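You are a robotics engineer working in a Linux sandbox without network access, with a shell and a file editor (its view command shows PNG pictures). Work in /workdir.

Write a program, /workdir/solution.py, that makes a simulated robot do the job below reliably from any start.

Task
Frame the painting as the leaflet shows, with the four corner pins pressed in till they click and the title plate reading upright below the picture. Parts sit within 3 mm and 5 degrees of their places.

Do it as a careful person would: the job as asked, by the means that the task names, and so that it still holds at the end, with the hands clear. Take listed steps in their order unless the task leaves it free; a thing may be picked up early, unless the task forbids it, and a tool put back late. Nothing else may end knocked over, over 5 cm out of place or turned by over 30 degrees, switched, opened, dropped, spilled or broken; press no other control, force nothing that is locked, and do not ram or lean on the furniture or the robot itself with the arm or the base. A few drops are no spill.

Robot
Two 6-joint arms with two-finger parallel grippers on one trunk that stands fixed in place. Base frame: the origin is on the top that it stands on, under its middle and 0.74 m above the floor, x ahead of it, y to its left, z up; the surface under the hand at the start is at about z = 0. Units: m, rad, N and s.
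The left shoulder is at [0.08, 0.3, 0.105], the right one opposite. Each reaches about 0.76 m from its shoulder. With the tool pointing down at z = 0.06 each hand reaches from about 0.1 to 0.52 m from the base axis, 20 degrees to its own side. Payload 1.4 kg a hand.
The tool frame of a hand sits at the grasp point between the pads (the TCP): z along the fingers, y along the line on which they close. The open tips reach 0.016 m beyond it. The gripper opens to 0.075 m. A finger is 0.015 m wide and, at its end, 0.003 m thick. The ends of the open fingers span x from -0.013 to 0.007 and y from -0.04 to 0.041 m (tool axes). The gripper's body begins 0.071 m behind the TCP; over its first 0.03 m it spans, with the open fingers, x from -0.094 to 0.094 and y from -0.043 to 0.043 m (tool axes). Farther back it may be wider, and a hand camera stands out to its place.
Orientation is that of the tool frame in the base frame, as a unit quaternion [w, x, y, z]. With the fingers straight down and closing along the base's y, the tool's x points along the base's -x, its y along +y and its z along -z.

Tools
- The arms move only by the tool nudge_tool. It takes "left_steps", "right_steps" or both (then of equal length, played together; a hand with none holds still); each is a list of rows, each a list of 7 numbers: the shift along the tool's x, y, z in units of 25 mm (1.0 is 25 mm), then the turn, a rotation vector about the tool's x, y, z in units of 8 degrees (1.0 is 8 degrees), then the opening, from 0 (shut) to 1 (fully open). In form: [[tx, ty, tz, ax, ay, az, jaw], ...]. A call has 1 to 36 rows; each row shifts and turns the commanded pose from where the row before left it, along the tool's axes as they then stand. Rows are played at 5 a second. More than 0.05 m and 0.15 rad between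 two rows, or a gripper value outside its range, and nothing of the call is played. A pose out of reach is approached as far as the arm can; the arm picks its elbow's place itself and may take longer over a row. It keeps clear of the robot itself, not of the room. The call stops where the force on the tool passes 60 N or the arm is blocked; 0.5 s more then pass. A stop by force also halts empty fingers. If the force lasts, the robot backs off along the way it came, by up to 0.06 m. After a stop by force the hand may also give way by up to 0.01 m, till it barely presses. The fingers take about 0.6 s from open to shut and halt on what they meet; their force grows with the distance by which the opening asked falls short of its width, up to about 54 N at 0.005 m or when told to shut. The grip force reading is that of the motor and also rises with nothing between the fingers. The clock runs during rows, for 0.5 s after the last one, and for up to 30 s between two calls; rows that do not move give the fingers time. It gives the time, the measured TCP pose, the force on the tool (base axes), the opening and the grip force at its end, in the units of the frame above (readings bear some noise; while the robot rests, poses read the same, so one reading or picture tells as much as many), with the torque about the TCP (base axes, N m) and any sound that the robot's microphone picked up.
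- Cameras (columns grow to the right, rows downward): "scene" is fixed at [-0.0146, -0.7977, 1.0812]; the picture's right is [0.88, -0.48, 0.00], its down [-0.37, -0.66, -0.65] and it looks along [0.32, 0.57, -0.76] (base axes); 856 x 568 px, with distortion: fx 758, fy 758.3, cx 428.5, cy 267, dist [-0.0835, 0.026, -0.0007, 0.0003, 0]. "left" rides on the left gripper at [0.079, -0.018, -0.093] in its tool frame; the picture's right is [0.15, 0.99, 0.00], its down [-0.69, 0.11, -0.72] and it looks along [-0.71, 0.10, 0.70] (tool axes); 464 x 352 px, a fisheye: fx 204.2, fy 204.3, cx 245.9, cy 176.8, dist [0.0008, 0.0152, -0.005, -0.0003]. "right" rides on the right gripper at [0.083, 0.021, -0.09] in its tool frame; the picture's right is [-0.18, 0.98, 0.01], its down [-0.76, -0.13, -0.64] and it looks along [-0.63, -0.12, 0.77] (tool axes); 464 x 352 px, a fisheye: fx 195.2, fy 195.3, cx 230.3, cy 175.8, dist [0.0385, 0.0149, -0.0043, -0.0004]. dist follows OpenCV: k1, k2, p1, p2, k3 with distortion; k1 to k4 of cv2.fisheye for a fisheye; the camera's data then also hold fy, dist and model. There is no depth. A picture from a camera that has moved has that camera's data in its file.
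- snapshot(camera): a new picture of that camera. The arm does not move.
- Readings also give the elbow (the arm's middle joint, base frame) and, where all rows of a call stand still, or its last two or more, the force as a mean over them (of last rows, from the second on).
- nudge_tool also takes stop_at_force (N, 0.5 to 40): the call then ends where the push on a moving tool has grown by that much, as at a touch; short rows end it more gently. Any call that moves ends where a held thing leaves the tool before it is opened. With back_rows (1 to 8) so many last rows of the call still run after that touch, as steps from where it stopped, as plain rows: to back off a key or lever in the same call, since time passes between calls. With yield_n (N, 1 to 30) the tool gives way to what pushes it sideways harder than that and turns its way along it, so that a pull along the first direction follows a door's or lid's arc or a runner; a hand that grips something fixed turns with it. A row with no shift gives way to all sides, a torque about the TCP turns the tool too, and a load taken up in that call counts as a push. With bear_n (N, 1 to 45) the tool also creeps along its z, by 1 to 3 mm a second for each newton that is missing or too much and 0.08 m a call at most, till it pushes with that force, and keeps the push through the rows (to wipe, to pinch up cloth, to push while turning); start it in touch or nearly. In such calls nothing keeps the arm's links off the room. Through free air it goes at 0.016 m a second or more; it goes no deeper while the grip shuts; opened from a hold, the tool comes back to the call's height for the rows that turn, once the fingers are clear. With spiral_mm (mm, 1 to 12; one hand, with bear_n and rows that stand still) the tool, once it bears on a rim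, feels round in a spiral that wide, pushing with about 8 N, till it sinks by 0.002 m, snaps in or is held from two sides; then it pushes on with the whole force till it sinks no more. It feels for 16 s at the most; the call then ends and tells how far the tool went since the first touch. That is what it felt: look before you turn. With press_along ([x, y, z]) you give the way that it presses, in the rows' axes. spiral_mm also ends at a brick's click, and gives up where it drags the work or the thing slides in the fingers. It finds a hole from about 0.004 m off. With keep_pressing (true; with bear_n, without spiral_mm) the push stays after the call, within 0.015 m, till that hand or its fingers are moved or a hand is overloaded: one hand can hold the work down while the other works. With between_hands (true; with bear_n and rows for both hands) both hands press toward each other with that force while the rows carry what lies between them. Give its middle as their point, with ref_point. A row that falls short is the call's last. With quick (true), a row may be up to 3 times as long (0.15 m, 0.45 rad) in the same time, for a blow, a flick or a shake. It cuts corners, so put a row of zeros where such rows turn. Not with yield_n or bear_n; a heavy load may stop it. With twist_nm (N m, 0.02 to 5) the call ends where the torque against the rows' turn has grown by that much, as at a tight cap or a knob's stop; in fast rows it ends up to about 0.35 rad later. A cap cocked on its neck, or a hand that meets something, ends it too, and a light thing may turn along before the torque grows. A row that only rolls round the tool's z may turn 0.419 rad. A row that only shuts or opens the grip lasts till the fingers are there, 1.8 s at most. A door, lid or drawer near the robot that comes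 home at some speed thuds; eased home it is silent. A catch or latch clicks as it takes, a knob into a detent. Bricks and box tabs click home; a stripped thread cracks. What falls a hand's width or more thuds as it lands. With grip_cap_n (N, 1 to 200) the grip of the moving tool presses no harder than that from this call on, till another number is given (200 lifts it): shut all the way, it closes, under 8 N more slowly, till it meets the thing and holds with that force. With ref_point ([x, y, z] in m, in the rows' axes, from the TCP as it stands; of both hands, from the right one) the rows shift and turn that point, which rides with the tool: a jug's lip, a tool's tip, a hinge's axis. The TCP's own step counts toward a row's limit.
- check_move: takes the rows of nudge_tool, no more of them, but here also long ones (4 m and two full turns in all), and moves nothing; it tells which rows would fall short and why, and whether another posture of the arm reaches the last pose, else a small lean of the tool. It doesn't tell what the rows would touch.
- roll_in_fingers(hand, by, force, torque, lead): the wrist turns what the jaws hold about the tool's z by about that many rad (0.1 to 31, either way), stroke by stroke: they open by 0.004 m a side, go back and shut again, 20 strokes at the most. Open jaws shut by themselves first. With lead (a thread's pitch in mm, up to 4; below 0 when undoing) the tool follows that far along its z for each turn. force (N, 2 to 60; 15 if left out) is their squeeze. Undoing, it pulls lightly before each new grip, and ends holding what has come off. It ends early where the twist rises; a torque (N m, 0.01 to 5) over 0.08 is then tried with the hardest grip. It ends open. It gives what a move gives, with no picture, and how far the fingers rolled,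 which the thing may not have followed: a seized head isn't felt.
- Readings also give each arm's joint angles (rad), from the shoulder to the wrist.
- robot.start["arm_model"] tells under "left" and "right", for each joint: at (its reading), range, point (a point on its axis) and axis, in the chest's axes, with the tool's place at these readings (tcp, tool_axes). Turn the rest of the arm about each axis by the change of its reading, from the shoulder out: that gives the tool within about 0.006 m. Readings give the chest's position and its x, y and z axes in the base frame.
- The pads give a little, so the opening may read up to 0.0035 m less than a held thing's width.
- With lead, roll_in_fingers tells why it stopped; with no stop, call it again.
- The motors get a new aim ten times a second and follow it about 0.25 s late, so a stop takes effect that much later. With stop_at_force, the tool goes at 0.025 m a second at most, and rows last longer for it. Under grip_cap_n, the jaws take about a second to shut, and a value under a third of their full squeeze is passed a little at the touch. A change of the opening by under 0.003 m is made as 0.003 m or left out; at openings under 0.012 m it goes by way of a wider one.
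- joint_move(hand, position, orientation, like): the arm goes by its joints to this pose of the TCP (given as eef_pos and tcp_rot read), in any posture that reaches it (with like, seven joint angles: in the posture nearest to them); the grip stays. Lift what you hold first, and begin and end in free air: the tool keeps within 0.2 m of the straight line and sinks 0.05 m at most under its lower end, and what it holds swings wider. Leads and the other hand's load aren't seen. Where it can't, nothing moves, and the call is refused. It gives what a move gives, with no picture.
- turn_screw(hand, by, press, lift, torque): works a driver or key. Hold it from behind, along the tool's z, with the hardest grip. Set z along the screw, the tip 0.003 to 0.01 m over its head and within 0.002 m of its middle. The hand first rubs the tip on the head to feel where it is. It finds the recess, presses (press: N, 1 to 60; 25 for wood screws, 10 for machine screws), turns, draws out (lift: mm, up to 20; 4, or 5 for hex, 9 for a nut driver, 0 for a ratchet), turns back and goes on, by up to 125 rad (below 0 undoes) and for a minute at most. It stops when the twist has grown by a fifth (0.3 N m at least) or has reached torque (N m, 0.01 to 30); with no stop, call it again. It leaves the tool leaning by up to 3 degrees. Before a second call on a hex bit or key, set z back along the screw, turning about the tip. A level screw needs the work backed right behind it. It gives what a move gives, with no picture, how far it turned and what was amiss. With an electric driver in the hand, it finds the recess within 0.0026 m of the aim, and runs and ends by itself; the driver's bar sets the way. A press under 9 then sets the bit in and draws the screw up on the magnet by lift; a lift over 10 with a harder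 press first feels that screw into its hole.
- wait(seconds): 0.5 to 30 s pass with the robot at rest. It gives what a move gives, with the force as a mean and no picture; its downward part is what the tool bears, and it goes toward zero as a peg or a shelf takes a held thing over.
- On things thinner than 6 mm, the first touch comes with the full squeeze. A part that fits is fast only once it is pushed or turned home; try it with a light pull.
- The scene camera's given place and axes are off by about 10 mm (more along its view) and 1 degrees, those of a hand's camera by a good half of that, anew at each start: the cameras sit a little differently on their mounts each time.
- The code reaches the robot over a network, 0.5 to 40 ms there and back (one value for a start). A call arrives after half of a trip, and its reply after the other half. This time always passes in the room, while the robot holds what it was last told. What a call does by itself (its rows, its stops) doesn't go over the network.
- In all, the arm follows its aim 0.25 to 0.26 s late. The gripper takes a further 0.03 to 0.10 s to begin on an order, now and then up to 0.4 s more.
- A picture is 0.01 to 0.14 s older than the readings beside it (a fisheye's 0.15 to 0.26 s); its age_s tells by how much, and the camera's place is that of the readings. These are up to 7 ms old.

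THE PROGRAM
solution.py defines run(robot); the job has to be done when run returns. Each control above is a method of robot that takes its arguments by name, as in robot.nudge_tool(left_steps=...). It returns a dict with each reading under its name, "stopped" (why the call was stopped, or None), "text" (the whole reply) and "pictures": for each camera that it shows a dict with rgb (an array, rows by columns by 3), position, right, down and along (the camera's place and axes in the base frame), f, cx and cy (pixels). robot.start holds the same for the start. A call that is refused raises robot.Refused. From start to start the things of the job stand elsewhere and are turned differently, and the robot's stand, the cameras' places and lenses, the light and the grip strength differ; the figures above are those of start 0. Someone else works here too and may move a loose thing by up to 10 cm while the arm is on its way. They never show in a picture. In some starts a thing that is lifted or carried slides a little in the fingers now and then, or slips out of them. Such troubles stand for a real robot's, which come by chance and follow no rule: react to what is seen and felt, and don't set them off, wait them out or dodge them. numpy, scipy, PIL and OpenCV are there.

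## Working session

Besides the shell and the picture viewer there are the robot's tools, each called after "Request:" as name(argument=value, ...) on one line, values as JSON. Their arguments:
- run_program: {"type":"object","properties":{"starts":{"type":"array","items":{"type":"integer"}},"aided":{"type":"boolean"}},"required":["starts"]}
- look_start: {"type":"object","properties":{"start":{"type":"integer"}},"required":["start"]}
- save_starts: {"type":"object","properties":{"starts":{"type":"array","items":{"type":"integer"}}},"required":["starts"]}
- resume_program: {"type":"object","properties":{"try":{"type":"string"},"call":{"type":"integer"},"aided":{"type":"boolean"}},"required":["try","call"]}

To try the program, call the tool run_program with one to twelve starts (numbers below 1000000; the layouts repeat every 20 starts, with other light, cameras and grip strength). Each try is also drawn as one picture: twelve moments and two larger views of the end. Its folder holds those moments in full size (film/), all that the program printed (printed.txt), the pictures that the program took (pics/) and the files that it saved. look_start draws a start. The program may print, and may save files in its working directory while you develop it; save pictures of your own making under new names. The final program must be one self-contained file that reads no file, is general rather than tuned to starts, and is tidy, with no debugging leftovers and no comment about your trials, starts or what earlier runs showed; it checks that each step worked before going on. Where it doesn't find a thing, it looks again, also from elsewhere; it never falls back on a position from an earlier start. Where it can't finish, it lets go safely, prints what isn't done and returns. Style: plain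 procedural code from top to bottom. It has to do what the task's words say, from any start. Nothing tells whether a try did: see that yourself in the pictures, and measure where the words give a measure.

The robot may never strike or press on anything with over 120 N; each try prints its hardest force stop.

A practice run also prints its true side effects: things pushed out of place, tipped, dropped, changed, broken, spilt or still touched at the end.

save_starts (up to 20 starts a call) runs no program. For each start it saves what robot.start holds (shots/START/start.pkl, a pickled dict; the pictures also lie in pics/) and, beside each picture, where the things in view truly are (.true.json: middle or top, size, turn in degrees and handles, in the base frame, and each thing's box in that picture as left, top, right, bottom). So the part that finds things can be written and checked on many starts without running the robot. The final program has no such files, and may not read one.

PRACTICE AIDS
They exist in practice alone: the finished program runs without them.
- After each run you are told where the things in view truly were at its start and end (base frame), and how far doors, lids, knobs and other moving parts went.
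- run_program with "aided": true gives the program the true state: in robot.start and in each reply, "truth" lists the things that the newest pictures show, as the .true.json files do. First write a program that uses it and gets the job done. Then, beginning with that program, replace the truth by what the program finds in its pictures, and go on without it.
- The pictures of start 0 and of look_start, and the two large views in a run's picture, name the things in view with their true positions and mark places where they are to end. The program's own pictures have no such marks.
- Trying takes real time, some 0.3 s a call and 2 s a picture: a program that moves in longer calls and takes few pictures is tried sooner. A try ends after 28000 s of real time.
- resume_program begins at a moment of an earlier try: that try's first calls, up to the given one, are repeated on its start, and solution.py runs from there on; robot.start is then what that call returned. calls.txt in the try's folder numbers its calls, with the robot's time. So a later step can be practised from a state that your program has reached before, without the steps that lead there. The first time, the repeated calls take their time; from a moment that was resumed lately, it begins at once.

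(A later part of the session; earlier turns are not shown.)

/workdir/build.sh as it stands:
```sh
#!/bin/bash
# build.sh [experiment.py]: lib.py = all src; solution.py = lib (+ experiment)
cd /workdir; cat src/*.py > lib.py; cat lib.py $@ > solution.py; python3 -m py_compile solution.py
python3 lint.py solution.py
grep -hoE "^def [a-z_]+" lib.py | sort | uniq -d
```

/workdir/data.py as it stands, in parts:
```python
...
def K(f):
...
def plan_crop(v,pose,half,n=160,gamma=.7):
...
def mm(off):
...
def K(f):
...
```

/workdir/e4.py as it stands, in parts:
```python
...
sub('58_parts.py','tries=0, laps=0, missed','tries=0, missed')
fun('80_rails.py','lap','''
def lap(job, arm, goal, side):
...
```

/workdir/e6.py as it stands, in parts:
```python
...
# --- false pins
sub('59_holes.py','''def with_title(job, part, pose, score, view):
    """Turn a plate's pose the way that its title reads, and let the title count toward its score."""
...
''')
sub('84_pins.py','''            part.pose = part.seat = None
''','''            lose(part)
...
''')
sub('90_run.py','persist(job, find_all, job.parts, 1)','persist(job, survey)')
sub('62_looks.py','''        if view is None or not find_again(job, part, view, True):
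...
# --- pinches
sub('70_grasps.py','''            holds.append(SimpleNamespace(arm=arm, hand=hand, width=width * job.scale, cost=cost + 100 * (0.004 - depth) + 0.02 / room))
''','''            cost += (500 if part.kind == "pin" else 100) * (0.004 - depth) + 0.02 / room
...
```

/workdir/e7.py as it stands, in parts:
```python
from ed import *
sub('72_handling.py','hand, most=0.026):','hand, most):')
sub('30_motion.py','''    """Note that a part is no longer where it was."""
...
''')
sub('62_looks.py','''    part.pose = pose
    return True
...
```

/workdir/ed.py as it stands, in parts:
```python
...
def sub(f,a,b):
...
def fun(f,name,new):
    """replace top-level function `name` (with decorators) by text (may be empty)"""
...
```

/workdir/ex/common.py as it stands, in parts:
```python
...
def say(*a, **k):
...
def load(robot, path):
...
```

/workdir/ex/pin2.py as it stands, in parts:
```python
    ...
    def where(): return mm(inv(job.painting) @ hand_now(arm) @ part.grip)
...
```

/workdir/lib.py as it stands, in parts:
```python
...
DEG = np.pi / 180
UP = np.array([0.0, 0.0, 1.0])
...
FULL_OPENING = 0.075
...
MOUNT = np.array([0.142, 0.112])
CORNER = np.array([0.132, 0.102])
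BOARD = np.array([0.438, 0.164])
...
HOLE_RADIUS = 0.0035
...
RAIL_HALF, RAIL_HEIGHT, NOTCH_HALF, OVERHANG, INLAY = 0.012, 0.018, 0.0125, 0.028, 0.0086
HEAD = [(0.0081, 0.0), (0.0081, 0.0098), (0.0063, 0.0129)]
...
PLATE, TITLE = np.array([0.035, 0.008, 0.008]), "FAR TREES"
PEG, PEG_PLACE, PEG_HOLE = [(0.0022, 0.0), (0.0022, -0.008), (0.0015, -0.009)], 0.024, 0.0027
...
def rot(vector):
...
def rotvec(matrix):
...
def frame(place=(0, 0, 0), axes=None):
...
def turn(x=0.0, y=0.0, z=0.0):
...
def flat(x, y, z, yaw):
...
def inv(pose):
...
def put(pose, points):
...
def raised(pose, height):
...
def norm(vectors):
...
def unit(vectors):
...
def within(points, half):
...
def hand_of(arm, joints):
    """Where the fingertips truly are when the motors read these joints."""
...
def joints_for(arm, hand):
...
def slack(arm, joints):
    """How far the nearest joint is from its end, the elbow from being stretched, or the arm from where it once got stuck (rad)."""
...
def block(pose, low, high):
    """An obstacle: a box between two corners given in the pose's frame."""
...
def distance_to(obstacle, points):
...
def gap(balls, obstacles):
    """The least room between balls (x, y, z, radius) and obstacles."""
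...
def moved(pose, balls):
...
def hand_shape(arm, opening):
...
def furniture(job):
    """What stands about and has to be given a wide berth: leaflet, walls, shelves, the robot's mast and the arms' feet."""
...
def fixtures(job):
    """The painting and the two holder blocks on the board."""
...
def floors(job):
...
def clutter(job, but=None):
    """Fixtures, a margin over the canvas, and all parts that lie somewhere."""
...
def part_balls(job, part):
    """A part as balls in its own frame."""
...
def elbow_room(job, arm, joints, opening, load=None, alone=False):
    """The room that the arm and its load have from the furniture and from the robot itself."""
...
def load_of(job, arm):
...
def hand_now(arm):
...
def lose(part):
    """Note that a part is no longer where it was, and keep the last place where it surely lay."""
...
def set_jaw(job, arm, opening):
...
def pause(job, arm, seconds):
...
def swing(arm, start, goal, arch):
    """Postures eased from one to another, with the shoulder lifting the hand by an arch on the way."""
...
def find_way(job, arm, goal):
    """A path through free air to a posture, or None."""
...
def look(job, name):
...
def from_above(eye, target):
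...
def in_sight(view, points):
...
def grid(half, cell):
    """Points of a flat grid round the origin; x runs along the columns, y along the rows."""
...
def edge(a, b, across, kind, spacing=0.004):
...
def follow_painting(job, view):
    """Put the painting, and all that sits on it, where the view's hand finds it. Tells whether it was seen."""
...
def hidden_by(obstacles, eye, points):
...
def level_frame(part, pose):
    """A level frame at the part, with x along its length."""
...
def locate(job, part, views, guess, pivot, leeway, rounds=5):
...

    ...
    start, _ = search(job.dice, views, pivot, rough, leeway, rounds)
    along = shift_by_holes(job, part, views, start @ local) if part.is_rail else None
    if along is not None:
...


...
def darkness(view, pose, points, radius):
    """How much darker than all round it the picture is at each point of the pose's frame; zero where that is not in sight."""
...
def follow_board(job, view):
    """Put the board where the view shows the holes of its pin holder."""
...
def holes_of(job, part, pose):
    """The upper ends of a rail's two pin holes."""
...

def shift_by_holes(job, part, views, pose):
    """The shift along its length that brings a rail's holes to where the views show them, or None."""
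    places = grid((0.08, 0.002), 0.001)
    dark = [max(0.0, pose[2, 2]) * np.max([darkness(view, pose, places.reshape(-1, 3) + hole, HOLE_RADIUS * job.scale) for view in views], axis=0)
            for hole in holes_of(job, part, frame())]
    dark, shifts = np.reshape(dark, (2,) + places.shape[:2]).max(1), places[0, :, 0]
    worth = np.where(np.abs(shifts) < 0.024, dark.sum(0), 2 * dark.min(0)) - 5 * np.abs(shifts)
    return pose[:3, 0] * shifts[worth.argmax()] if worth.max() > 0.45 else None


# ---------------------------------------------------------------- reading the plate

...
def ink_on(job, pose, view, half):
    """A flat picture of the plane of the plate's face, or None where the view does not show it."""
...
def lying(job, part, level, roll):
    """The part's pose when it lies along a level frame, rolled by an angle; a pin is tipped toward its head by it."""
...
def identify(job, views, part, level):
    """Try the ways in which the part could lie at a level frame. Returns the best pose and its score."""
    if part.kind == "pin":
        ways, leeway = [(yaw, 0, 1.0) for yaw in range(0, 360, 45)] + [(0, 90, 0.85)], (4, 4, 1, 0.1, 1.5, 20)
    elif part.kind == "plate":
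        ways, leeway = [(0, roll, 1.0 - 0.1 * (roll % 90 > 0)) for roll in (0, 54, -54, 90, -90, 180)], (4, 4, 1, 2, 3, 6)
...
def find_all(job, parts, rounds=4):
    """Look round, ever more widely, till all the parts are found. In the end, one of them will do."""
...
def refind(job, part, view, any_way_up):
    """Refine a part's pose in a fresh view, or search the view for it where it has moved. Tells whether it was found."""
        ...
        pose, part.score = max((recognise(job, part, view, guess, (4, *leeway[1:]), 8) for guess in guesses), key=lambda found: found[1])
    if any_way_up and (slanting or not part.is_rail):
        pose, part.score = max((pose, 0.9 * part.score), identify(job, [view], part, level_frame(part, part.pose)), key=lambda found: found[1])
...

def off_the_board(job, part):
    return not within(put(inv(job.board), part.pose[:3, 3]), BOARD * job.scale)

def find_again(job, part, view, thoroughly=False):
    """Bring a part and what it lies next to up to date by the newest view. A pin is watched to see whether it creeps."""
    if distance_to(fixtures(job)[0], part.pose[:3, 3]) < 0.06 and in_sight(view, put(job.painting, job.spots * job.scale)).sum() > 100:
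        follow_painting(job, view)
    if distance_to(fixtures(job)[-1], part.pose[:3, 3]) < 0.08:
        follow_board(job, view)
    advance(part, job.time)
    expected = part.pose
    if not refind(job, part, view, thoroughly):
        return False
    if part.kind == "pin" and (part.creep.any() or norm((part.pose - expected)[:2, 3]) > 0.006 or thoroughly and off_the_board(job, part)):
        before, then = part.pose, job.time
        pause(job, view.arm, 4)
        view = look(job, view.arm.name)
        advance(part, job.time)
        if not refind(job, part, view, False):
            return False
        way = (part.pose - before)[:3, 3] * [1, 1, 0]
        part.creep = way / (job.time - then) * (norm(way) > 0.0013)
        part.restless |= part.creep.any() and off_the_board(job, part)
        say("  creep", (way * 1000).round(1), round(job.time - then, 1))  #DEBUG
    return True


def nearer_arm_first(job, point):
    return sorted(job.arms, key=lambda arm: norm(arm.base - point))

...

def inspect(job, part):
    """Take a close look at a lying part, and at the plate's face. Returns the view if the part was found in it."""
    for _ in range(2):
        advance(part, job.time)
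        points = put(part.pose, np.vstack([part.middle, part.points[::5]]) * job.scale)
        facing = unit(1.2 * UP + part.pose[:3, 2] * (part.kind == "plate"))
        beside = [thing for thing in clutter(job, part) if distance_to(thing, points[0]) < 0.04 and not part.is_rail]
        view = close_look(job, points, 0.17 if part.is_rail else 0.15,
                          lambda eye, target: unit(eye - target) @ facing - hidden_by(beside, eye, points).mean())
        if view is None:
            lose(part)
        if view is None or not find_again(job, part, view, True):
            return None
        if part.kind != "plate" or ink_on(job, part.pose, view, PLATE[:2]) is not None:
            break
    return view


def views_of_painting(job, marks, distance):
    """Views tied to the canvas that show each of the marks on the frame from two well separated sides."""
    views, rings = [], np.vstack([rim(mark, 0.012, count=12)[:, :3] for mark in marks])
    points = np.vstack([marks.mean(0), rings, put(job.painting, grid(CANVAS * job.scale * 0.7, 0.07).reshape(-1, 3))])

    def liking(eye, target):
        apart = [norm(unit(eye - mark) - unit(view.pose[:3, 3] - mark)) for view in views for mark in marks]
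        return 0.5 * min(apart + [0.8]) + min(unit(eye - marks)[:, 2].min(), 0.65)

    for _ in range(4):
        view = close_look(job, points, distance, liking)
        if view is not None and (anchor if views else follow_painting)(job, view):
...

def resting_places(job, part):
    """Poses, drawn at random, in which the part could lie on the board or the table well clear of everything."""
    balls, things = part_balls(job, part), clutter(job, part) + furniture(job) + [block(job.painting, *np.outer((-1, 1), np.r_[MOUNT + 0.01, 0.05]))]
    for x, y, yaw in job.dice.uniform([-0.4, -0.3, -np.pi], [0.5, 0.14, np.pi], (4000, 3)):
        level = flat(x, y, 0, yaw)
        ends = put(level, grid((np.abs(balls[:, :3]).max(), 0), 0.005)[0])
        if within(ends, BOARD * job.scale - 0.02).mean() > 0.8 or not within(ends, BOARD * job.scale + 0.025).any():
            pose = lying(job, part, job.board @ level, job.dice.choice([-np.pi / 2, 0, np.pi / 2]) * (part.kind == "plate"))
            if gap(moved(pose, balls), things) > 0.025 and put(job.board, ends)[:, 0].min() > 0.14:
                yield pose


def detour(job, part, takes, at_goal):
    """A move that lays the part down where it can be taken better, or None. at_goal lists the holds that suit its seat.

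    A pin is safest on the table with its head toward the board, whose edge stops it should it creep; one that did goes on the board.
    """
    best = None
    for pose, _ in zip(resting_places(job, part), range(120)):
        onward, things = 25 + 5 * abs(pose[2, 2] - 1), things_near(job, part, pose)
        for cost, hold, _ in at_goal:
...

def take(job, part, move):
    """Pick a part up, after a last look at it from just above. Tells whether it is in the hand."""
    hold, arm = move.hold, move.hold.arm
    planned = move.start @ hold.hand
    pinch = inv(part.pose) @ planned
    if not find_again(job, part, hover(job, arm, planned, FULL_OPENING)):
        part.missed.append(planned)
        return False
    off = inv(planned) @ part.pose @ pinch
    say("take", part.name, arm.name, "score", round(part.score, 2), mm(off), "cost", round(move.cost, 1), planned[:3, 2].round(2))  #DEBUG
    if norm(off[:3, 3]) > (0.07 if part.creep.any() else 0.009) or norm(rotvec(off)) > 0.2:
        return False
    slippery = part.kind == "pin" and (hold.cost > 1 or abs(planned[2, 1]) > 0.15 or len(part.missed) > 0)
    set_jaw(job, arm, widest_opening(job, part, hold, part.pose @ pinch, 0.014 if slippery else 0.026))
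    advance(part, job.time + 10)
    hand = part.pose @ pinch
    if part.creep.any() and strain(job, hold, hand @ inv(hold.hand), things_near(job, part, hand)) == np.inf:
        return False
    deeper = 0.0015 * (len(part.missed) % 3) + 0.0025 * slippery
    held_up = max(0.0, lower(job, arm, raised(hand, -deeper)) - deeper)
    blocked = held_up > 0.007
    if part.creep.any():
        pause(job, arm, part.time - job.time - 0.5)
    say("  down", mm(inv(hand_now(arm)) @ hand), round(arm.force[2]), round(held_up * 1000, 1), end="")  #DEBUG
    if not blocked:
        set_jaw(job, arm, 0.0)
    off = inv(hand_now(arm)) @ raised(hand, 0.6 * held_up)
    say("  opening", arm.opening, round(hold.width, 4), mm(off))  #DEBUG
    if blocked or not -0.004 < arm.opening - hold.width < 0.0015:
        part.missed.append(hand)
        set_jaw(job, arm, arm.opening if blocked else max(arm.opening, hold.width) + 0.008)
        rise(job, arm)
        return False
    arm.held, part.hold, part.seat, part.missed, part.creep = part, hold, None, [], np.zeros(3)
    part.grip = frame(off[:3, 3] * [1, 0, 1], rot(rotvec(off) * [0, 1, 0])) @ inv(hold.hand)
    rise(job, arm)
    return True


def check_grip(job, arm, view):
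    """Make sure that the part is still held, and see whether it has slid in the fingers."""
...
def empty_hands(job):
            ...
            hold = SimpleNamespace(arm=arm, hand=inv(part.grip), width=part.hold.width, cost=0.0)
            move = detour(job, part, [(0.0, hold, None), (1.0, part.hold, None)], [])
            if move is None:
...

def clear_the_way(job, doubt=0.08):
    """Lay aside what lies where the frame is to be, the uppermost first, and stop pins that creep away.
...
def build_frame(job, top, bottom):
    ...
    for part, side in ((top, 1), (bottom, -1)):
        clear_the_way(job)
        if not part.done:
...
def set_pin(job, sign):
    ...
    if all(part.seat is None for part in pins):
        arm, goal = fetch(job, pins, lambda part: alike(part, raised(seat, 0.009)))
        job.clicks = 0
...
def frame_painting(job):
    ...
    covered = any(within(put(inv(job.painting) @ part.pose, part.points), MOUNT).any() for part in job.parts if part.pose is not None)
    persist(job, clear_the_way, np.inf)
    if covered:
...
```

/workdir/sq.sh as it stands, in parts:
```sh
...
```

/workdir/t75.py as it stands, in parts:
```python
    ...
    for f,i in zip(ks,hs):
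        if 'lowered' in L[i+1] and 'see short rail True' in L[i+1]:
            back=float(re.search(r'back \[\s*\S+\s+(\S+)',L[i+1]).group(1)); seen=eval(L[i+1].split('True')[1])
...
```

View /workdir/v/a.png

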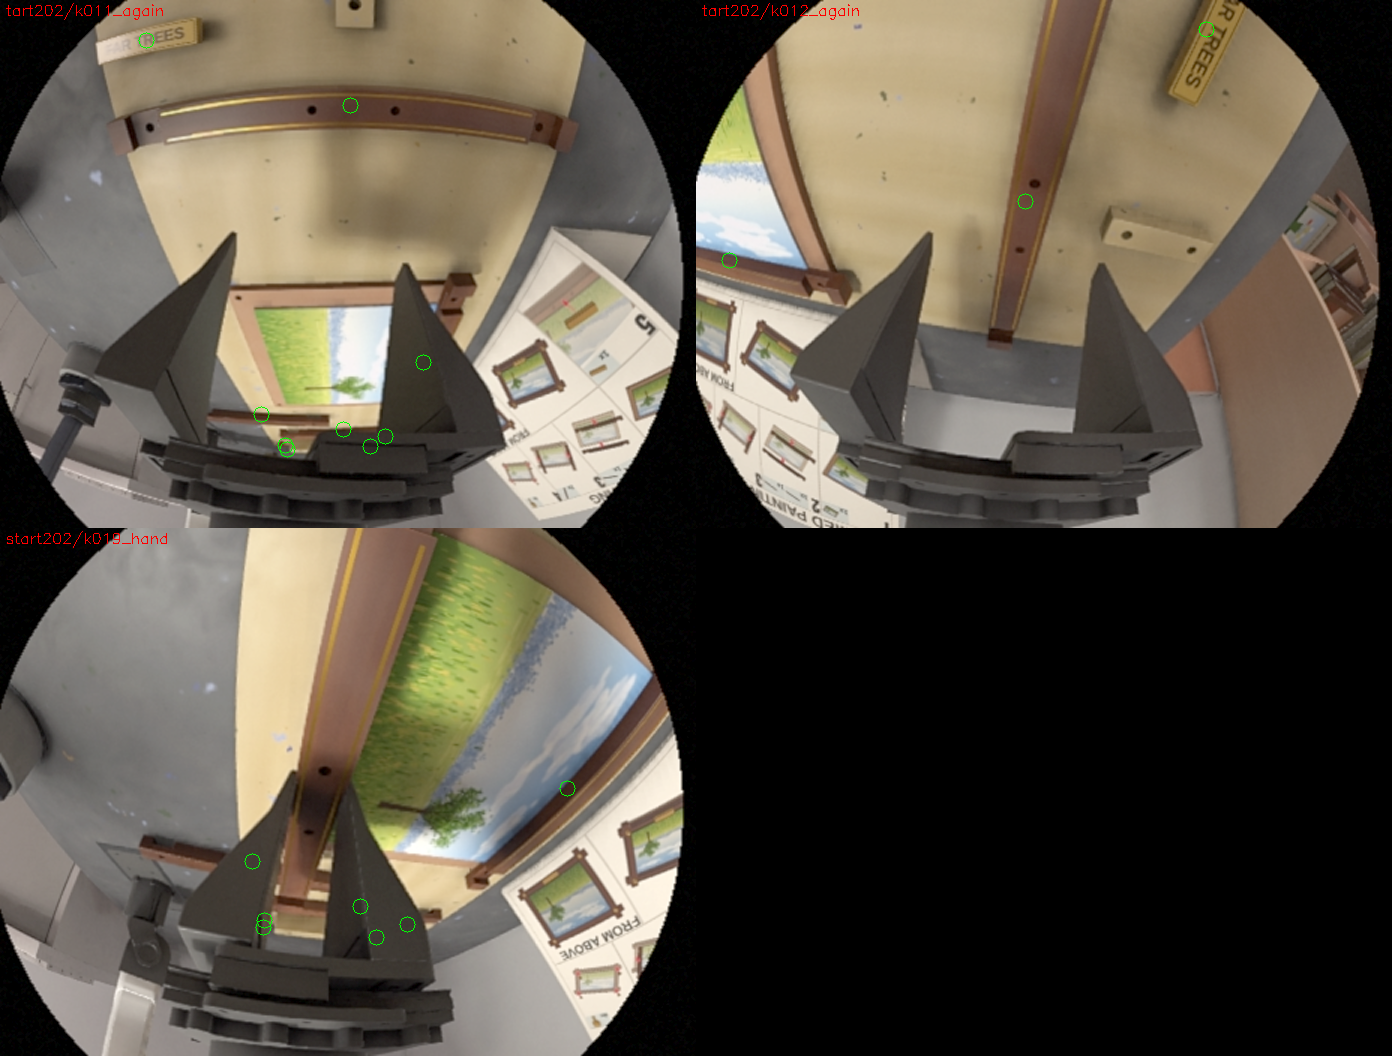

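```bash
cd /workdir && for d in runs/06[78]*; do grep -h -B1 "felt" $d/out.txt | grep -v "^--" | bash sq.sh 250 | sed -E 's/in hand //; s/see short rail//; s/ 0\.02[0-9]*$//; s/ T .*see/ /; s/ T .*//' | paste - - | sed "s/^/${d##*start} /" | cut -c1-215; done
```

```text
36  0.64 [-1.56 -0.11 1.12] [-0.02 -0.2 0]	 felt [7 -12.3 14.2] 60.5 swept [-4.2 -10.4 19.7] -1 down [-8.9 -11.3 9.3] 0 back [2.1 -11.9 11.2] 0  True [[0.8, -13.8, 7.1], [1.4, -13.8, 8.5]]
36  0.79 [-0.7 -0.32 1.83] [-0.09 -0.34 -0.88]	 felt [-3.4 -12.6 13.6] 6-0.2 swept [4.5 -10.6 16.5] 0 down [5.8 -11.6 10] -1 back [-2.3 -12.6 10.7] -2  True [[-0.6, -10.9, 7.7], [-1.3, -10.9, 8.7]]
41  0.74 [3.81 0.23 -2.2] [0.02 0.39 -0.25]	 felt [8.4 -14.6 15.5] 52.0 swept [-3.1 -9.3 19.5] 0 down [-6.1 -12.4 11.8] 9 back [4.6 -15.2 10.9] 5  True [[3.3, -15.5, 7.1], [3.6, -15.5, 7.7]]
41  0.83 [0.49 0.06 -0.48] [0.35 0.29 0.35]	 felt [-3.2 -13.3 14.4] 61.8 swept [7.3 -12.9 19.3] 0 down [11.8 -11.5 10] -2 back [-2 -12.7 11.5] -2  True [[-0.6, -11.6, 7.2], [-1.1, -11.6, 8.3]]
49  0.76 [-1.37 -0.12 2.67] [0.08 -0.43 0.15]	 felt [6.1 -12.7 12.9] 5-0.8 swept [-3.4 -10 19.5] -1 down [-6.6 -13.9 7.5] 0 back [1.9 -10.9 12.2] 0  True [[2.3, -13.4, 8.1], [2.9, -13.4, 8.6]]
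49  0.76 [-1.2 -0.25 2.04] [0.83 0.35 0.64]	 felt [-4.2 -11.9 13.7] 5-0.0 swept [5.7 -10.1 18.2] 0 down [7.4 -11.2 10.1] -2 back [-1.6 -12 9.1] -1  True [[-0.5, -9.7, 7.9], [-0.7, -9.7, 7.9]]
60  0.67 [-1.75 0.15 1.9] [0.33 0.49 -0.01]	 felt [6.9 -11.4 15] 62.0 swept [-2.6 -10.1 20.2] -1 down [-8.2 -12.2 10.4] 1 back [2.3 -11.9 12.9] -1  True [[2.3, -12.5, 7.8], [1.1, -12.5, 8.2]]
60  0.56 [3.56 0.03 -1.18] [0.31 -0.93 0.29]	 felt [-4.8 -12.4 12.8] 8-0.1 swept [4.8 -11.6 18.4] -1 down [8 -11.7 7.6] -1 back [-1.9 -10 11.3] 0  True [[-0.6, -11.7, 7.5], [-0.7, -11.7, 8.2]]
66  0.8 [-1.61 0.03 1.85] [-0.07 -0.13 -0.25]	 felt [7.2 -10 14] 60.7 swept [-3.5 -9.7 20.3] 0 down [-7.5 -11.8 9.2] 1 back [2.4 -12.1 11] 0  True [[1.5, -11.7, 8.0], [-0.1, -11.7, 7.8]]
66  0.67 [-3.81 0.27 3.41] [0.13 0.5 0.2]	 felt [-5.3 -12.1 13.9] 60.6 swept [3.6 -10.7 17.8] -1 down [6.6 -10.6 9.3] -2 back [-1.8 -11.7 10.8] -1  True [[-0.6, -9.7, 8.3], [-0.8, -9.7, 7.3]]
75  0.82 [-0.52 0.31 -3.75] [-0.26 1.35 -0.16]	 felt [4.7 -11.7 13] 5-0.2 swept [-4.2 -7.7 16.6] -1 down [-8.5 -12.8 9.4] -1 back [3.2 -12.2 9.3] -1  True [[1.7, -14.5, 7.9], [1.2, -14.5, 8.5]]
75  0.77 [0.7 0.27 -1.69] [0.06 -1.22 0.42]	 felt [-6.1 -12.9 12.9] 5-0.1 swept [3.9 -9.2 16.4] -1 down [7.2 -13.2 8.2] -1 back [-2 -12.9 11] -1  True [[-1.2, -13.1, 8.8], [-1.2, -13.1, 7.3]]
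201  0.54 [2.14 -0.57 -0.98] [0.3 0.01 -0.26]	 felt [8 -13.7 12.3] 5-0.3 swept [-2.1 -10.3 18.8] -1 down [-5.2 -12.2 10.1] 7 back [-0.7 -13.2 9.6] 8  True [[2.9, -16.7, 7.6], [2.5, -16.7, 8.2]]
201  0.73 [0.12 -0.54 0.33] [0.41 -0.24 -0.04]	 felt [-4.8 -12.3 13.6] 60.9 swept [6 -10.7 17.9] 0 down [9.8 -12 8.6] 0 back [-0.5 -13.7 10.5] -1  True [[-0.4, -12.7, 8.2], [-1.0, -12.7, 7.7]]
202  0.76 [-1.79 0.31 0.71] [0.01 0.02 0.3]	 felt [8.9 -11.7 12.5] 90.1 swept [-2.6 -9.2 18.7] -1 down [-7.8 -12.5 8.2] 1 back [2.5 -11.5 9.7] 0  True [[1.9, -12.2, 7.9], [2.0, -12.2, 8.1]]
202  0.62 [-0.51 0.12 -0.23] [0.16 1.72 0.15]	 felt [-3.4 -10 13.4] 50.2 swept [5.5 -9.9 18.1] -1 down [6.7 -9.5 9.8] -1 back [-1.5 -9.6 11.2] -1  True [[-0.8, -8.0, 8.0], [-0.3, -8.0, 7.5]]
203  0.72 [0.22 0.18 0.39] [0.08 0.67 -0.09]	 felt [5.7 -12 14.1] 71.6 swept [-4.5 -11.4 20.8] -1 down [-9.2 -12.8 9.8] 0 back [2.5 -9.6 11.5] 0  True [[2.2, -10.4, 7.0], [1.6, -10.4, 8.3]]
203  0.62 [-2.54 -0.13 -0.32] [-0.12 -0.34 -0.06]	 felt [-4.4 -12.6 11.7] 5-0.8 swept [4.6 -12 14.8] -1 down [6 -11.9 8.8] -1 back [-1.3 -12 8.8] -2  True [[0.1, -10.3, 7.9], [-1.0, -10.3, 7.6]]
204  0.74 [-0.49 -0.02 0.46] [-0.19 -0.16 -0.03]	 felt [9.7 -10.4 13.4] 70.5 swept [-5.2 -10.6 14.7] 0 down [-9.1 -12.5 10.5] -1 back [2.6 -13.3 9.2] -1  True [[1.9, -9.6, 8.1], [1.6, -9.6, 7.7]]
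204  0.6 [0.39 -0.26 -0.08] [0.24 -0.17 0.06]	 felt [-3.8 -11.2 12.4] 5-0.3 swept [5 -11.2 16.3] -1 down [10.3 -12.8 8.5] 1 back [-1.9 -11.5 10.4] 1  True [[-1.6, -12.6, 7.9], [-1.3, -12.6, 7.4]]
205  0.67 [1.62 0.27 -0.96] [-0.12 0.18 0.45]	 felt [8.2 -10.7 14.1] 60.9 swept [-1.4 -10.9 20.7] -1 down [-5.6 -11.6 9.7] -1 back [3 -10.2 11.9] 0  True [[2.6, -9.5, 8.3], [2.5, -9.5, 8.1]]
205  0.75 [1.84 0.31 -1.35] [-0.31 1.01 -0.7]	 felt [-2.5 -11.1 14.9] 61.7 swept [4.9 -9.8 17.3] 0 down [7.8 -12.1 10.8] -2 back [-0.5 -13.9 11.5] -1  True [[0.9, -9.1, 8.4], [-0.3, -9.1, 8.2]]
206  0.62 [2.59 0 -0.79] [-0.36 -0.45 -0.53]	 felt [7.6 -10.7 12.3] 8-1.1 swept [-3.4 -10 17.1] -1 down [-7.1 -12.2 7.2] 1 back [2.7 -11.2 10.9] -1  True [[1.8, -9.9, 7.8], [2.5, -9.9, 8.6]]
206  0.7 [0.39 -0.19 0.84] [0.26 0.06 -0.04]	 felt [-5 -11.1 14.1] 60.8 swept [4.7 -10.6 18.3] 0 down [7.8 -12.2 10.3] -2 back [-0.3 -12.1 9.2] -2  True [[-1.1, -9.7, 8.2], [-1.1, -9.7, 8.1]]
207  0.8 [-1.7 0.21 1.81] [0.04 0.18 0.18]	 felt [5.9 -12.3 14.9] 51.1 swept [-3.4 -10.7 20.4] -1 down [-7.1 -12.1 11.1] 0 back [2.3 -10.2 11.5] 0  True [[4.0, -9.1, 7.8], [2.4, -9.1, 8.4]]
207  0.62 [-3.25 -0.05 -1.17] [-0 0.85 -0.4]	 felt [-5.2 -14.7 13.1] 5-0.8 swept [6.6 -10.2 18.9] -1 down [10.3 -11.1 8.6] -1 back [-1.5 -9.6 10.8] -1  True [[-0.8, -15.6, 8.0], [-1.6, -15.6, 8.3]]
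208  0.58 [-1.9 -0.11 2.1] [0.28 0.21 0.16]	 felt [4.5 -12.1 13.4] 60.9 swept [-3.7 -10.5 20.6] -1 down [-6.9 -12.5 9.2] 0 back [2.7 -10.8 10.5] 0  True [[2.3, -11.6, 7.8], [1.3, -11.6, 8.1]]
208  0.6 [0.06 1.16 0.92] [-0.6 -0.34 -0.87]	 felt [-3.9 -11.2 13.8] 61.2 swept [4.8 -10 17.6] 0 down [7.2 -11.7 10.6] -1 back [-2.7 -11.6 11.3] 0  True [[-0.8, -8.8, 7.3], [1.3, -8.8, 7.5]]
209  0.69 [6.32 0.46 -1.09] [-0.15 -1.23 -0.5]	 felt [8.3 -6 11] 6-2.6 swept [-3.1 -8 16.7] -1 down [-6.4 -9.3 8.4] 7 back [5 -7.2 6.8] 3  True [[5.8, 0.7, -0.3], [3.1, 0.6, 5.4]]
209  0.7 [-2.8 0.25 1.68] [-0.31 0.68 -0.2]	 felt [6.1 -12.9 15.1] 51.3 swept [-3.2 -10.3 22.6] -1 down [-7.2 -11.5 11.2] 0 back [2 -11.2 11.1] 0  True [[3.0, -12.4, 7.9], [1.4, -12.4, 8.5]]
209  0.7 [-0.3 0.07 1.44] [0.25 0.31 0.15]	 felt [-4.3 -10.6 14.7] 60.9 swept [5.2 -11.6 17.1] 0 down [6.5 -12.1 11.1] -2 back [-1 -13.3 10.1] 0  True [[0.8, -10.2, 7.9], [-1.0, -10.2, 8.5]]
210  0.62 [1.46 -0.26 -1.18] [-0.14 0.37 0.22]	 felt [7.5 -11.8 13.2] 60.3 swept [-3.3 -10 19.4] -1 down [-6.2 -10.7 10.1] 6 back [2 -11.8 10.9] 6  True [[1.7, -15.0, 7.6], [-1.3, -15.2, 16.5]]
210  0.58 [1.01 -0.07 3.47] [-0.04 0.15 -0.1]	 felt [7.6 -11.9 15.1] 62.0 swept [-2.9 -10.4 22] -1 down [-6.8 -13.7 10] 0 back [2 -12.3 12.8] 0  True [[3.3, -14.8, 8.2], [1.0, -14.8, 7.8]]
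210  0.83 [1.46 -0.56 -0.7] [0.31 0.13 0.21]	 felt [-4.2 -12 11.7] 5-1.2 swept [5.4 -13.4 14.4] 0 down [9 -12.1 8.2] -2 back [-2.7 -13.7 7.5] -1  True [[-1.0, -12.6, 7.8], [-1.0, -12.6, 8.0]]
```

```bash
cd /workdir && cat > t84.py <<'EOF'
from data import *
import sys
run=sys.argv[1]; c=np.array([float(sys.argv[2]),float(sys.argv[3]),0.]); half=float(sys.argv[4]); rows=[]
for f in sorted(glob.glob(f'runs/{run}/k*.pkl'))[int(sys.argv[5]):int(sys.argv[6])]:
    job,part,vs=K(f); c[2]=job.board[2,3]-.003
    for v in vs[:1]:
        if in_sight(v,c[None])[0] and from_above(v.pose[:3,3],c)>.33:
            im=plan_crop(v,flat(*c,-np.pi/2),half,n=170); cv2.putText(im,f"{f.split('/')[-1][1:4]} {job.time:.0f}",(3,12),0,.45,(0,0,255),1); rows.append(im)
cv2.imwrite('v/a.png',np.vstack([np.hstack((rows[i:i+8]+[rows[0]*0]*8)[:8]) for i in range(0,min(len(rows),24),8)]))
EOF
python3 t84.py 068_start205 0.55 -0.44 0.13 0 60
```

```text
(no output)
```

View /workdir/v/a.png

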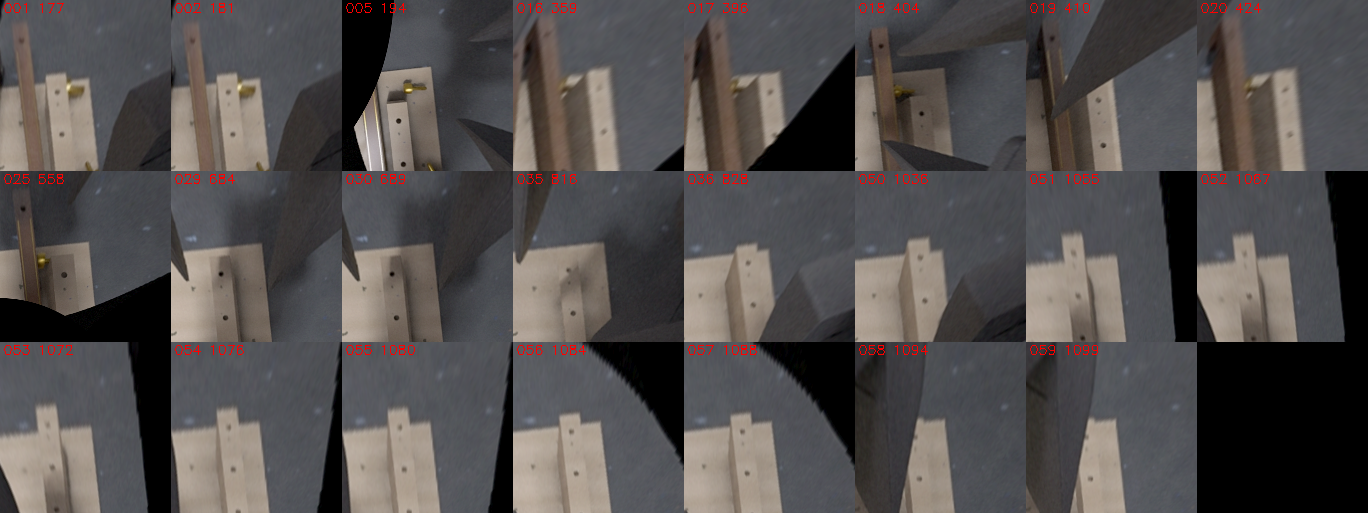

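```bash
cd /workdir && grep -n "DEBUG" src/80_rails.py | cut -c1-140; cat > e8.py <<'EOF'
from ed import *
fun('59_holes.py','shift_by_holes','''
def shift_by_holes(job, part, views, pose):
    """The shift along its length that brings a rail's holes to where the views show them, or None. A long rail may have four."""
    places = grid((0.08, 0.002), 0.001)
    holes = [(hole, HOLE_RADIUS) for hole in holes_of(job, part, frame())]
    holes += [(np.array([x, 0, RAIL_HEIGHT]) * job.scale, PEG_HOLE) for x in (-PEG_PLACE, PEG_PLACE) if part.kind == "long"]
    dark = [np.max([darkness(view, pose, places.reshape(-1, 3) + hole, radius * job.scale) for view in views], axis=0) for hole, radius in holes]
    dark, shifts = max(0.0, pose[2, 2]) * np.reshape(dark, (-1,) + places.shape[:2]).max(1), places[0, :, 0]
    worth = np.where(np.abs(shifts) < 0.024, np.sort(dark, axis=0)[-2:].sum(0), 2 * dark[:2].min(0)) - 5 * np.abs(shifts)
    return pose[:3, 0] * shifts[worth.argmax()] if worth.max() > 0.45 else None
''')
sub('62_looks.py','if any_way_up and (slanting or not part.is_rail):','if any_way_up and (slanting or not part.is_rail or pose[2, 2] < 0.9 or part.score < 0.6):')
fun('62_looks.py','off_the_board','''
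def on_the_board(job, point):
    return within(put(inv(job.board), point), BOARD * job.scale)


def free_run(job, pose, things):
    """How far a lying pin can creep head first till one of the things, or from the table the board's edge, stops it; 1 m at most."""
    barriers = things if on_the_board(job, pose[:3, 3]) else things + floors(job)[:1]
    steps, runs = np.r_[np.arange(0, 0.25, 0.004), 1.0], []
    for angle in (-10, 10):
        track = pose[:3, 3] + np.outer(steps + HEAD[-1][1], rot(UP * angle * DEG) @ unit(pose[:3, 2] * [1, 1, 0] + 1e-9))
        runs.append(steps[np.any([within(put(into, track), half[:2]) for into, half in barriers], axis=0) | (steps == 1)][0])
    return max(runs)


def may_stray(job, part):
    """Whether this is a pin that nothing would stop from creeping out of reach, and that has moved or is about to leave the board."""
    return (part.kind == "pin" and abs(part.pose[2, 2]) < 0.8 and free_run(job, part.pose, fixtures(job)) == 1
            and (part.restless or not on_the_board(job, put(part.pose, 0.06 * UP))))
''')
fun('62_looks.py','find_again','''
def find_again(job, part, view, thoroughly=False):
    """Bring a part and what it lies next to up to date by the newest view. A pin that has moved is watched to see whether it creeps."""
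    if distance_to(fixtures(job)[0], part.pose[:3, 3]) < 0.06 and in_sight(view, put(job.painting, job.spots * job.scale)).sum() > 100:
        follow_painting(job, view)
    if distance_to(fixtures(job)[-1], part.pose[:3, 3]) < 0.08:
        follow_board(job, view)
    advance(part, job.time)
    expected, unsure = part.pose, part.last is not None
    if not refind(job, part, view, thoroughly):
        return False
    change = norm((part.pose - expected)[:2, 3])
    if part.kind == "pin" and (part.creep.any() or change > 0.006 or unsure):
        before, then = part.pose, job.time
        pause(job, view.arm, 4)
        view = look(job, view.arm.name)
        advance(part, job.time)
        if not refind(job, part, view, False):
            return False
        ahead = level_frame(part, part.pose)[:3, 0]
        way = (part.pose - before)[:3, 3] @ ahead
        part.creep = ahead * way / (job.time - then) * (way > 0.0013)
        part.restless |= part.creep.any() or change > 0.012
        say("  creep", ((part.pose - before)[:3, 3] * 1000).round(1), round(job.time - then, 1), round(change * 1000))  #DEBUG
    return True
''')
fun('62_looks.py','inspect','''
def inspect(job, part):
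    """Take a close look at a lying part, and at the plate's face. Returns the view if the part was found in it.

    A creeping pin is put where a hand can meet it, or looked at again if it is about to come to rest against something.
    """
    for tries_left in (2, 1, 0):
        advance(part, job.time)
        points = put(part.pose, np.vstack([part.middle, part.points[::5]]) * job.scale)
        facing = unit(1.2 * UP + part.pose[:3, 2] * (part.kind == "plate"))
        beside = [thing for thing in clutter(job, part) if distance_to(thing, points[0]) < 0.04 and not part.is_rail]
        view = close_look(job, points, 0.17 if part.is_rail else 0.15,
                          lambda eye, target: unit(eye - target) @ facing - hidden_by(beside, eye, points).mean())
        if view is None:
            lose(part)
        if view is None or not find_again(job, part, view, True):
            return None
        if part.creep.any():
            seconds = free_run(job, part.pose, clutter(job, part)) / norm(part.creep)
            if seconds > 50 or not tries_left:
                advance(part, job.time + min(seconds, 28))
                break
            advance(part, job.time + seconds)
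            pause(job, view.arm, seconds + 3)
            part.time = job.time + 5
        elif part.kind != "plate" or part.pose[2, 2] < -0.8 or ink_on(job, part.pose, view, PLATE[:2]) is not None:
            break
    return view
''')
sub('72_handling.py','''    if part.kind == "pin":
        find_again(''','''    if part.kind == "pin":
        part.last = part.pose
        find_again(''')
fun('72_handling.py','take','''
def take(job, part, move):
    """Pick a part up, after a last look at it from just above. Tells whether it is in the hand."""
    hold, arm = move.hold, move.hold.arm
    planned, due = move.start @ hold.hand, part.time
    pinch = inv(part.pose) @ planned
    if not find_again(job, part, hover(job, arm, planned, FULL_OPENING)):
        part.missed.append(planned)
        return False
    advance(part, max(due, job.time + 12))
    hand, creeping = part.pose @ pinch, part.creep.any()
    off = inv(planned) @ hand
    say("take", part.name, arm.name, "score", round(part.score, 2), mm(off), "cost", round(move.cost, 1), planned[:3, 2].round(2))  #DEBUG
    if norm(off[:3, 3]) > (0.04 if creeping else 0.009) or norm(rotvec(off)) > 0.2:
        return False
    if creeping and strain(job, hold, hand @ inv(hold.hand), clutter(job, part)) == np.inf:
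        return False
    slippery = part.kind == "pin" and not creeping and (hold.cost > 1 or abs(planned[2, 1]) > 0.15 or len(part.missed) > 0)
    set_jaw(job, arm, widest_opening(job, part, hold, hand, 0.014 if slippery else 0.026))
    if creeping:
        pause(job, arm, part.time - job.time - 10)
    deeper = 0.0015 * (len(part.missed) % 3) + 0.0025 * slippery
    held_up = max(0.0, lower(job, arm, raised(hand, -deeper)) - deeper)
    blocked = held_up > 0.007
    if creeping:
        pause(job, arm, part.time - job.time - 0.5)
    say("  down", mm(inv(hand_now(arm)) @ hand), round(arm.force[2]), round(held_up * 1000, 1), end="")  #DEBUG
    if not blocked:
        set_jaw(job, arm, 0.0)
    off = inv(hand_now(arm)) @ raised(hand, 0.6 * held_up)
    say("  opening", arm.opening, round(hold.width, 4), mm(off))  #DEBUG
    if blocked or not -0.004 < arm.opening - hold.width < 0.0015:
        part.missed.append(hand)
        set_jaw(job, arm, arm.opening if blocked else max(arm.opening, hold.width) + 0.008)
        rise(job, arm)
        return False
    arm.held, part.hold, part.seat, part.missed, part.creep = part, hold, None, [], np.zeros(3)
    part.grip = frame(off[:3, 3] * [1, 0, 1], rot(rotvec(off) * [0, 1, 0])) @ inv(hold.hand)
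    rise(job, arm)
    return True
''')
fun('70_grasps.py','resting_places','''
def resting_places(job, part):
    """Poses, drawn at random, in which the part could lie well clear of everything; a pin with its head toward what would stop it."""
    balls, things = part_balls(job, part), clutter(job, part) + furniture(job) + [block(job.painting, *np.outer((-1, 1), np.r_[MOUNT + 0.01, 0.05]))]
    for x, y, yaw in job.dice.uniform([-0.4, -0.3, -np.pi], [0.55, 0.14, np.pi], (20000, 3)):
        level = flat(x, y, 0, yaw)
        ends = put(level, grid((np.abs(balls[:, :3]).max(), 0), 0.005)[0])
        even = within(ends, BOARD * job.scale - 0.02).mean() > 0.8 or not within(ends, BOARD * job.scale + 0.015).any()
        if even and (part.kind != "pin" or free_run(job, job.board @ level @ turn(y=np.pi / 2), fixtures(job)) < 0.15):
            pose = lying(job, part, job.board @ level, job.dice.choice([-np.pi / 2, 0, np.pi / 2]) * (part.kind == "plate"))
            if gap(moved(pose, balls), things) > 0.025 and put(job.board, ends)[:, 0].min() > 0.14:
                yield pose


def unrest(job, part, pose):
    """What speaks against leaving a part like this: a plate on its pegs may topple, and a pin is best stopped soon, by the board's edge."""
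    if part.kind == "pin":
        return 15 * free_run(job, pose, fixtures(job)) + (8 if part.restless else 3) * on_the_board(job, pose[:3, 3])
    return 4 * (part.kind == "plate" and pose[2, 2] > 0.5)
''')
fun('70_grasps.py','detour','''
def detour(job, part, takes, at_goal=None):
    """A move that lays the part down where it can be taken better, or None. at_goal lists the holds that suit its seat."""
    best, at_goal = None, at_goal or [(3 + 3 * hold.hand[2, 2], hold, None) for hold in holds_for(job, part) if hold.cost < 0.6 and hold.hand[2, 2] < -0.55]
    for count, pose in enumerate(resting_places(job, part)):
        onward, things = 25 + 5 * abs(pose[2, 2] - 1), things_near(job, part, pose)
        for cost, hold, _ in at_goal:
            onward = min([onward] + [cost + more for more, _, _ in easiest(job, [hold], rolled(part, pose), things, onward - cost)])
        onward += unrest(job, part, pose)
        move = best_move(job, part, takes, rolled(part, pose)) if best is None or onward < best.cost else None
        if move and (best is None or 0.6 * move.cost + onward < best.cost):
            best, best.cost = move, 0.6 * move.cost + onward
        if count > (100 if best and best.cost < 22 else 400) or not takes:
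            break
    return best
''')
sub('72_handling.py','(1.0, part.hold, None)], [])','(1.0, part.hold, None)])')
fun('80_rails.py','clear_the_way','''
def in_the_way(job, part):
    reach = (CORNER + OVERHANG) * job.scale + 0.012
    return gap(moved(part.pose, part_balls(job, part)), [block(job.painting, (-reach[0], -reach[1] - 0.025, -0.03), (*reach, 0.05))]) < 0


def tidy_up(job):
    """See where the loose pins now are. Lay aside those that may stray and, the uppermost first, what lies where the frame is to be."""
    pins = [part for part in job.parts if part.kind == "pin" and part.seat is None]
    for part in pins:
        if part.pose is not None:
            inspect(job, part)
    find_all(job, pins, 2)
    framed, awkward = all(part.done for part in job.parts if part.is_rail), set()

    def must_move(part):
        return in_the_way(job, part) and not framed or may_stray(job, part) and id(part) not in awkward

    for _ in range(16):
        loose = [part for part in job.parts if part.pose is not None and part.seat is None and must_move(part)]
        if not loose:
            return
        part = max(loose, key=lambda part: part.creep.any() + part.restless + put(part.pose, part.middle)[2])
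        if inspect(job, part) and must_move(part):
            takes = ways_to_take(job, part, part.pose, holds_for(job, part))
            needed = part.restless or in_the_way(job, part)
            move = detour(job, part, [way for way in takes if needed or way[0] < 7])
            say("clear", part.name, put(inv(job.board), part.pose[:3, 3]).round(3), needed, takes and round(takes[0][0], 1), move and round(move.cost, 1))  #DEBUG
            if move and len(part.missed) < 4:
                if take(job, part, move):
                    lay_down(job, move.hold.arm, move.goal)
            elif in_the_way(job, part):
                jostle(job, part)
            else:
                awkward.add(id(part))
''')
s=open('src/80_rails.py').read().replace('clear_the_way(job)','tidy_up(job)'); open('src/80_rails.py','w').write(s)
sub('90_run.py','persist(job, clear_the_way, np.inf)','persist(job, tidy_up)')
sub('84_pins.py','''        arm, goal = fetch(job, pins,''','''        if len(pins) > 1:
            tidy_up(job)
        arm, goal = fetch(job, pins,''')
EOF
python3 e8.py; ./build.sh ex/common.py ex/full.py
cat > t85.py <<'EOF'
from data import *
import lib,time,sys
lib.say=print; lib.keep=lambda *a:None
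for d in sorted(glob.glob('runs/068*'))[int(sys.argv[1])::2]:
    f=sorted(glob.glob(d+'/m*.pkl'),key=lambda f:int(f.split('/m')[-1][:-4]))[1]
    job,_=pickle.load(open(f,'rb')); print(d[-3:])
    for part in job.parts:
        if part.pose is not None and may_stray(job,part):
            t=time.time(); takes=ways_to_take(job,part,part.pose,holds_for(job,part)); t1=time.time()
            m=detour(job,part,[w for w in takes if w[0]<7])
            print('  ',put(inv(job.board),part.pose[:3,3])[:2],takes and round(takes[0][0],1),m and (round(m.cost,1),put(inv(job.board),m.goal[:3,3])[:2],(m.goal[:3,2]@job.board[:3,:3])[:2].round(1),free_run(job,m.goal,fixtures(job))),round(t1-t,1),round(time.time()-t1,1))
            if m: part.pose=m.goal; assert not may_stray(job,part); print('   INWAY') if in_the_way(job,part) else 0
EOF
(python3 t85.py 0 > o1.txt 2>&1 & python3 t85.py 1 > o2.txt 2>&1; wait); cat o1.txt o2.txt | sed 's/np.float64//g; s/array//g' | bash sq.sh 150
```

```text
22:    keep("rail", job, part, views)  #DEBUG
34:    say("  see", part.name, found, (misses(job, part) * 1000).round(1).tolist()); truth(job, "")  #DEBUG
67:            say("clear", part.name, put(inv(job.board), part.pose[:3, 3]).round(3), move and round(move.cost, 1))  #DEBUG
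121:    def rep(tag): say("  ", tag, ((put(inv(job.painting) @ hand_now(arm), part.grip[:3, 3]) - (side * CORNER[0] * job.scale, 0, 0)) * 10
128:    rep("felt")  #DEBUG
129:    say(round(height_error * 1000, 1), end="")  #DEBUG
133:    rep("swept")  #DEBUG
137:    rep("down")  #DEBUG
140:    rep("back")  #DEBUG
201
203
 [0.442 -0.094] 1.3 ((6.1), ([-0.061, -0.186]), ([0.6, 0.8]), (0.04)) 2.2 5.1
 [0.263 -0.102] 1.3 ((5.9), ([0.45 , -0.051]), ([-1 , -0.1]), (0.032)) 2.6 5.9
205
 [0.41 -0.007] 1.3 ((5.6), ([0.463, -0.012]), ([-1., -0]), (0.028)) 1.6 4.5
207
 [0.419 0.175] 1.6 ((6.5), ([0.497, 0.086]), ([-0.9, 0.3]), (0.06)) 1.7 5.7
 [0.446 0.126] 1.3 ((5.8), ([0.469, -0.077]), ([-0.8, -0.7]), (0.044)) 1.2 7.2
209
 [0.39 0.212] 3.9 ((8.5), ([0.044, -0.203]), ([-0.7, 0.7]), (0.064)) 1.2 3.9
202
 [0.367 -0.125] 1.7 ((6.7), ([0.081, -0.188]), ([-0.7, 0.7]), (0.056)) 1.7 3.6
 [0.408 -0.128] 3.3 ((8.5), ([0.009, -0.219]), ([0.5, 0.9]), (0.076)) 1.8 4.2
204
 [0.415 0.122] 3.4 ((8.3), ([0.454, 0.125]), ([-1 , 0.1]), (0.032)) 1.7 5.8
 [0.431 -0.154] 1.3 ((6.2), ([0.077, -0.198]), ([0.5, 0.9]), (0.044)) 1.6 5.2
 [0.433 -0.005] 1.3 ((6.8), ([0.004, -0.194]), ([0.8, 0.6]), (0.068)) 1.4 5.6
206
 [0.4 0.19] 6.6 ((11.2), ([0.098, -0.193]), ([-0.7, 0.7]), (0.052000000000000005)) 0.9 3.7
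 [0.485 0.347] [] None 0.3 0.1
208
 [0.245 -0.174] 4.1 ((8.6), ([0.466, -0.088]), ([-0.8, -0.5]), (0.068)) 2.7 6.8
 [0.184 -0.145] 1.3 ((6.4), ([-0.006, -0.186]), ([0.8, 0.7]), (0.052000000000000005)) 2.3 4.2
 [0.409 0.048] 1.5 ((7.0), ([-0.112, -0.188]), ([0.8, 0.6]), (0.056)) 1.4 4.8
210
 [0.052 -0.176] 1.3 ((6.0), ([0.472, -0.129]), ([-1 , -0.1]), (0.048)) 2.2 4.5
 [0.089 -0.228] 1.6 ((6.5), ([-0.155, -0.207]), ([0.4, 0.9]), (0.052000000000000005)) 2.3 4.7
```

```bash
cd /workdir && cat > t86.py <<'EOF'
from data import *
import lib,time,sys
job,_=pickle.load(open('runs/068_start202/m256.pkl','rb')); arm=job.arms[1]; part=arm.held
side=-1; seat=seat_of(job,"short",side)
dipped = frame(seat[:3, 3] + (side * 0.004, -SHY, RAIL_HEIGHT * job.scale)) @ turn(y=-side * ROLL) @ turn(z=np.pi / 2)
for g in alike(part,dipped):
    j=joints_for(arm,raised(job.painting@g@inv(part.grip),HOVER)); print(j,slack(arm,j),elbow_room(job,arm,j,.02,load_of(job,arm)))
    if slack(arm,j)>0.02:
        for k in range(5):
            t=time.time(); p=find_way(job,arm,j); print(p and len(p),round(time.time()-t,1))
        goal=j
print(arm.joints,elbow_room(job,arm,arm.joints,.02,load_of(job,arm)))
load, things = load_of(job, arm), clutter(job) + floors(job); shape=np.vstack([hand_shape(arm,.02),load])
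for arch in (0,.2):
  print([(round(gap(moved(hand_of(arm,j),shape),things)*1000),round(elbow_room(job,arm,j,.02,load)*1000)) for j in [arm.joints]+swing(arm,arm.joints,goal,arch)])
EOF
python3 t86.py
```

```text
[ 1.012  0.499  1.253 -2.312 -0.381 -1.075] 0.9461724237461457 0.038778675953894746
28 0.3
32 0.1
52 0.5
37 0.3
28 0.1
[ 0.643  1.243  0.003 -0.905  0.707  2.666] -0.6069824278710771 0.07366778117126263
[ 1.1   -0.48   2.228 -1.903 -0.564 -1.173] 0.02164821345689541
[(36, 22), (34, 21), (27, 9), (25, -10), (32, -18), (39, -2), (45, 17), (47, 33), (47, 33), (44, 35), (40, 37), (36, 40), (34, 39), (33, 39)]
[(36, 22), (38, 20), (41, 9), (55, -9), (74, -20), (94, -5), (109, 12), (119, 31), (121, 34), (115, 34), (101, 38), (80, 38), (57, 41), (33, 39)]
```

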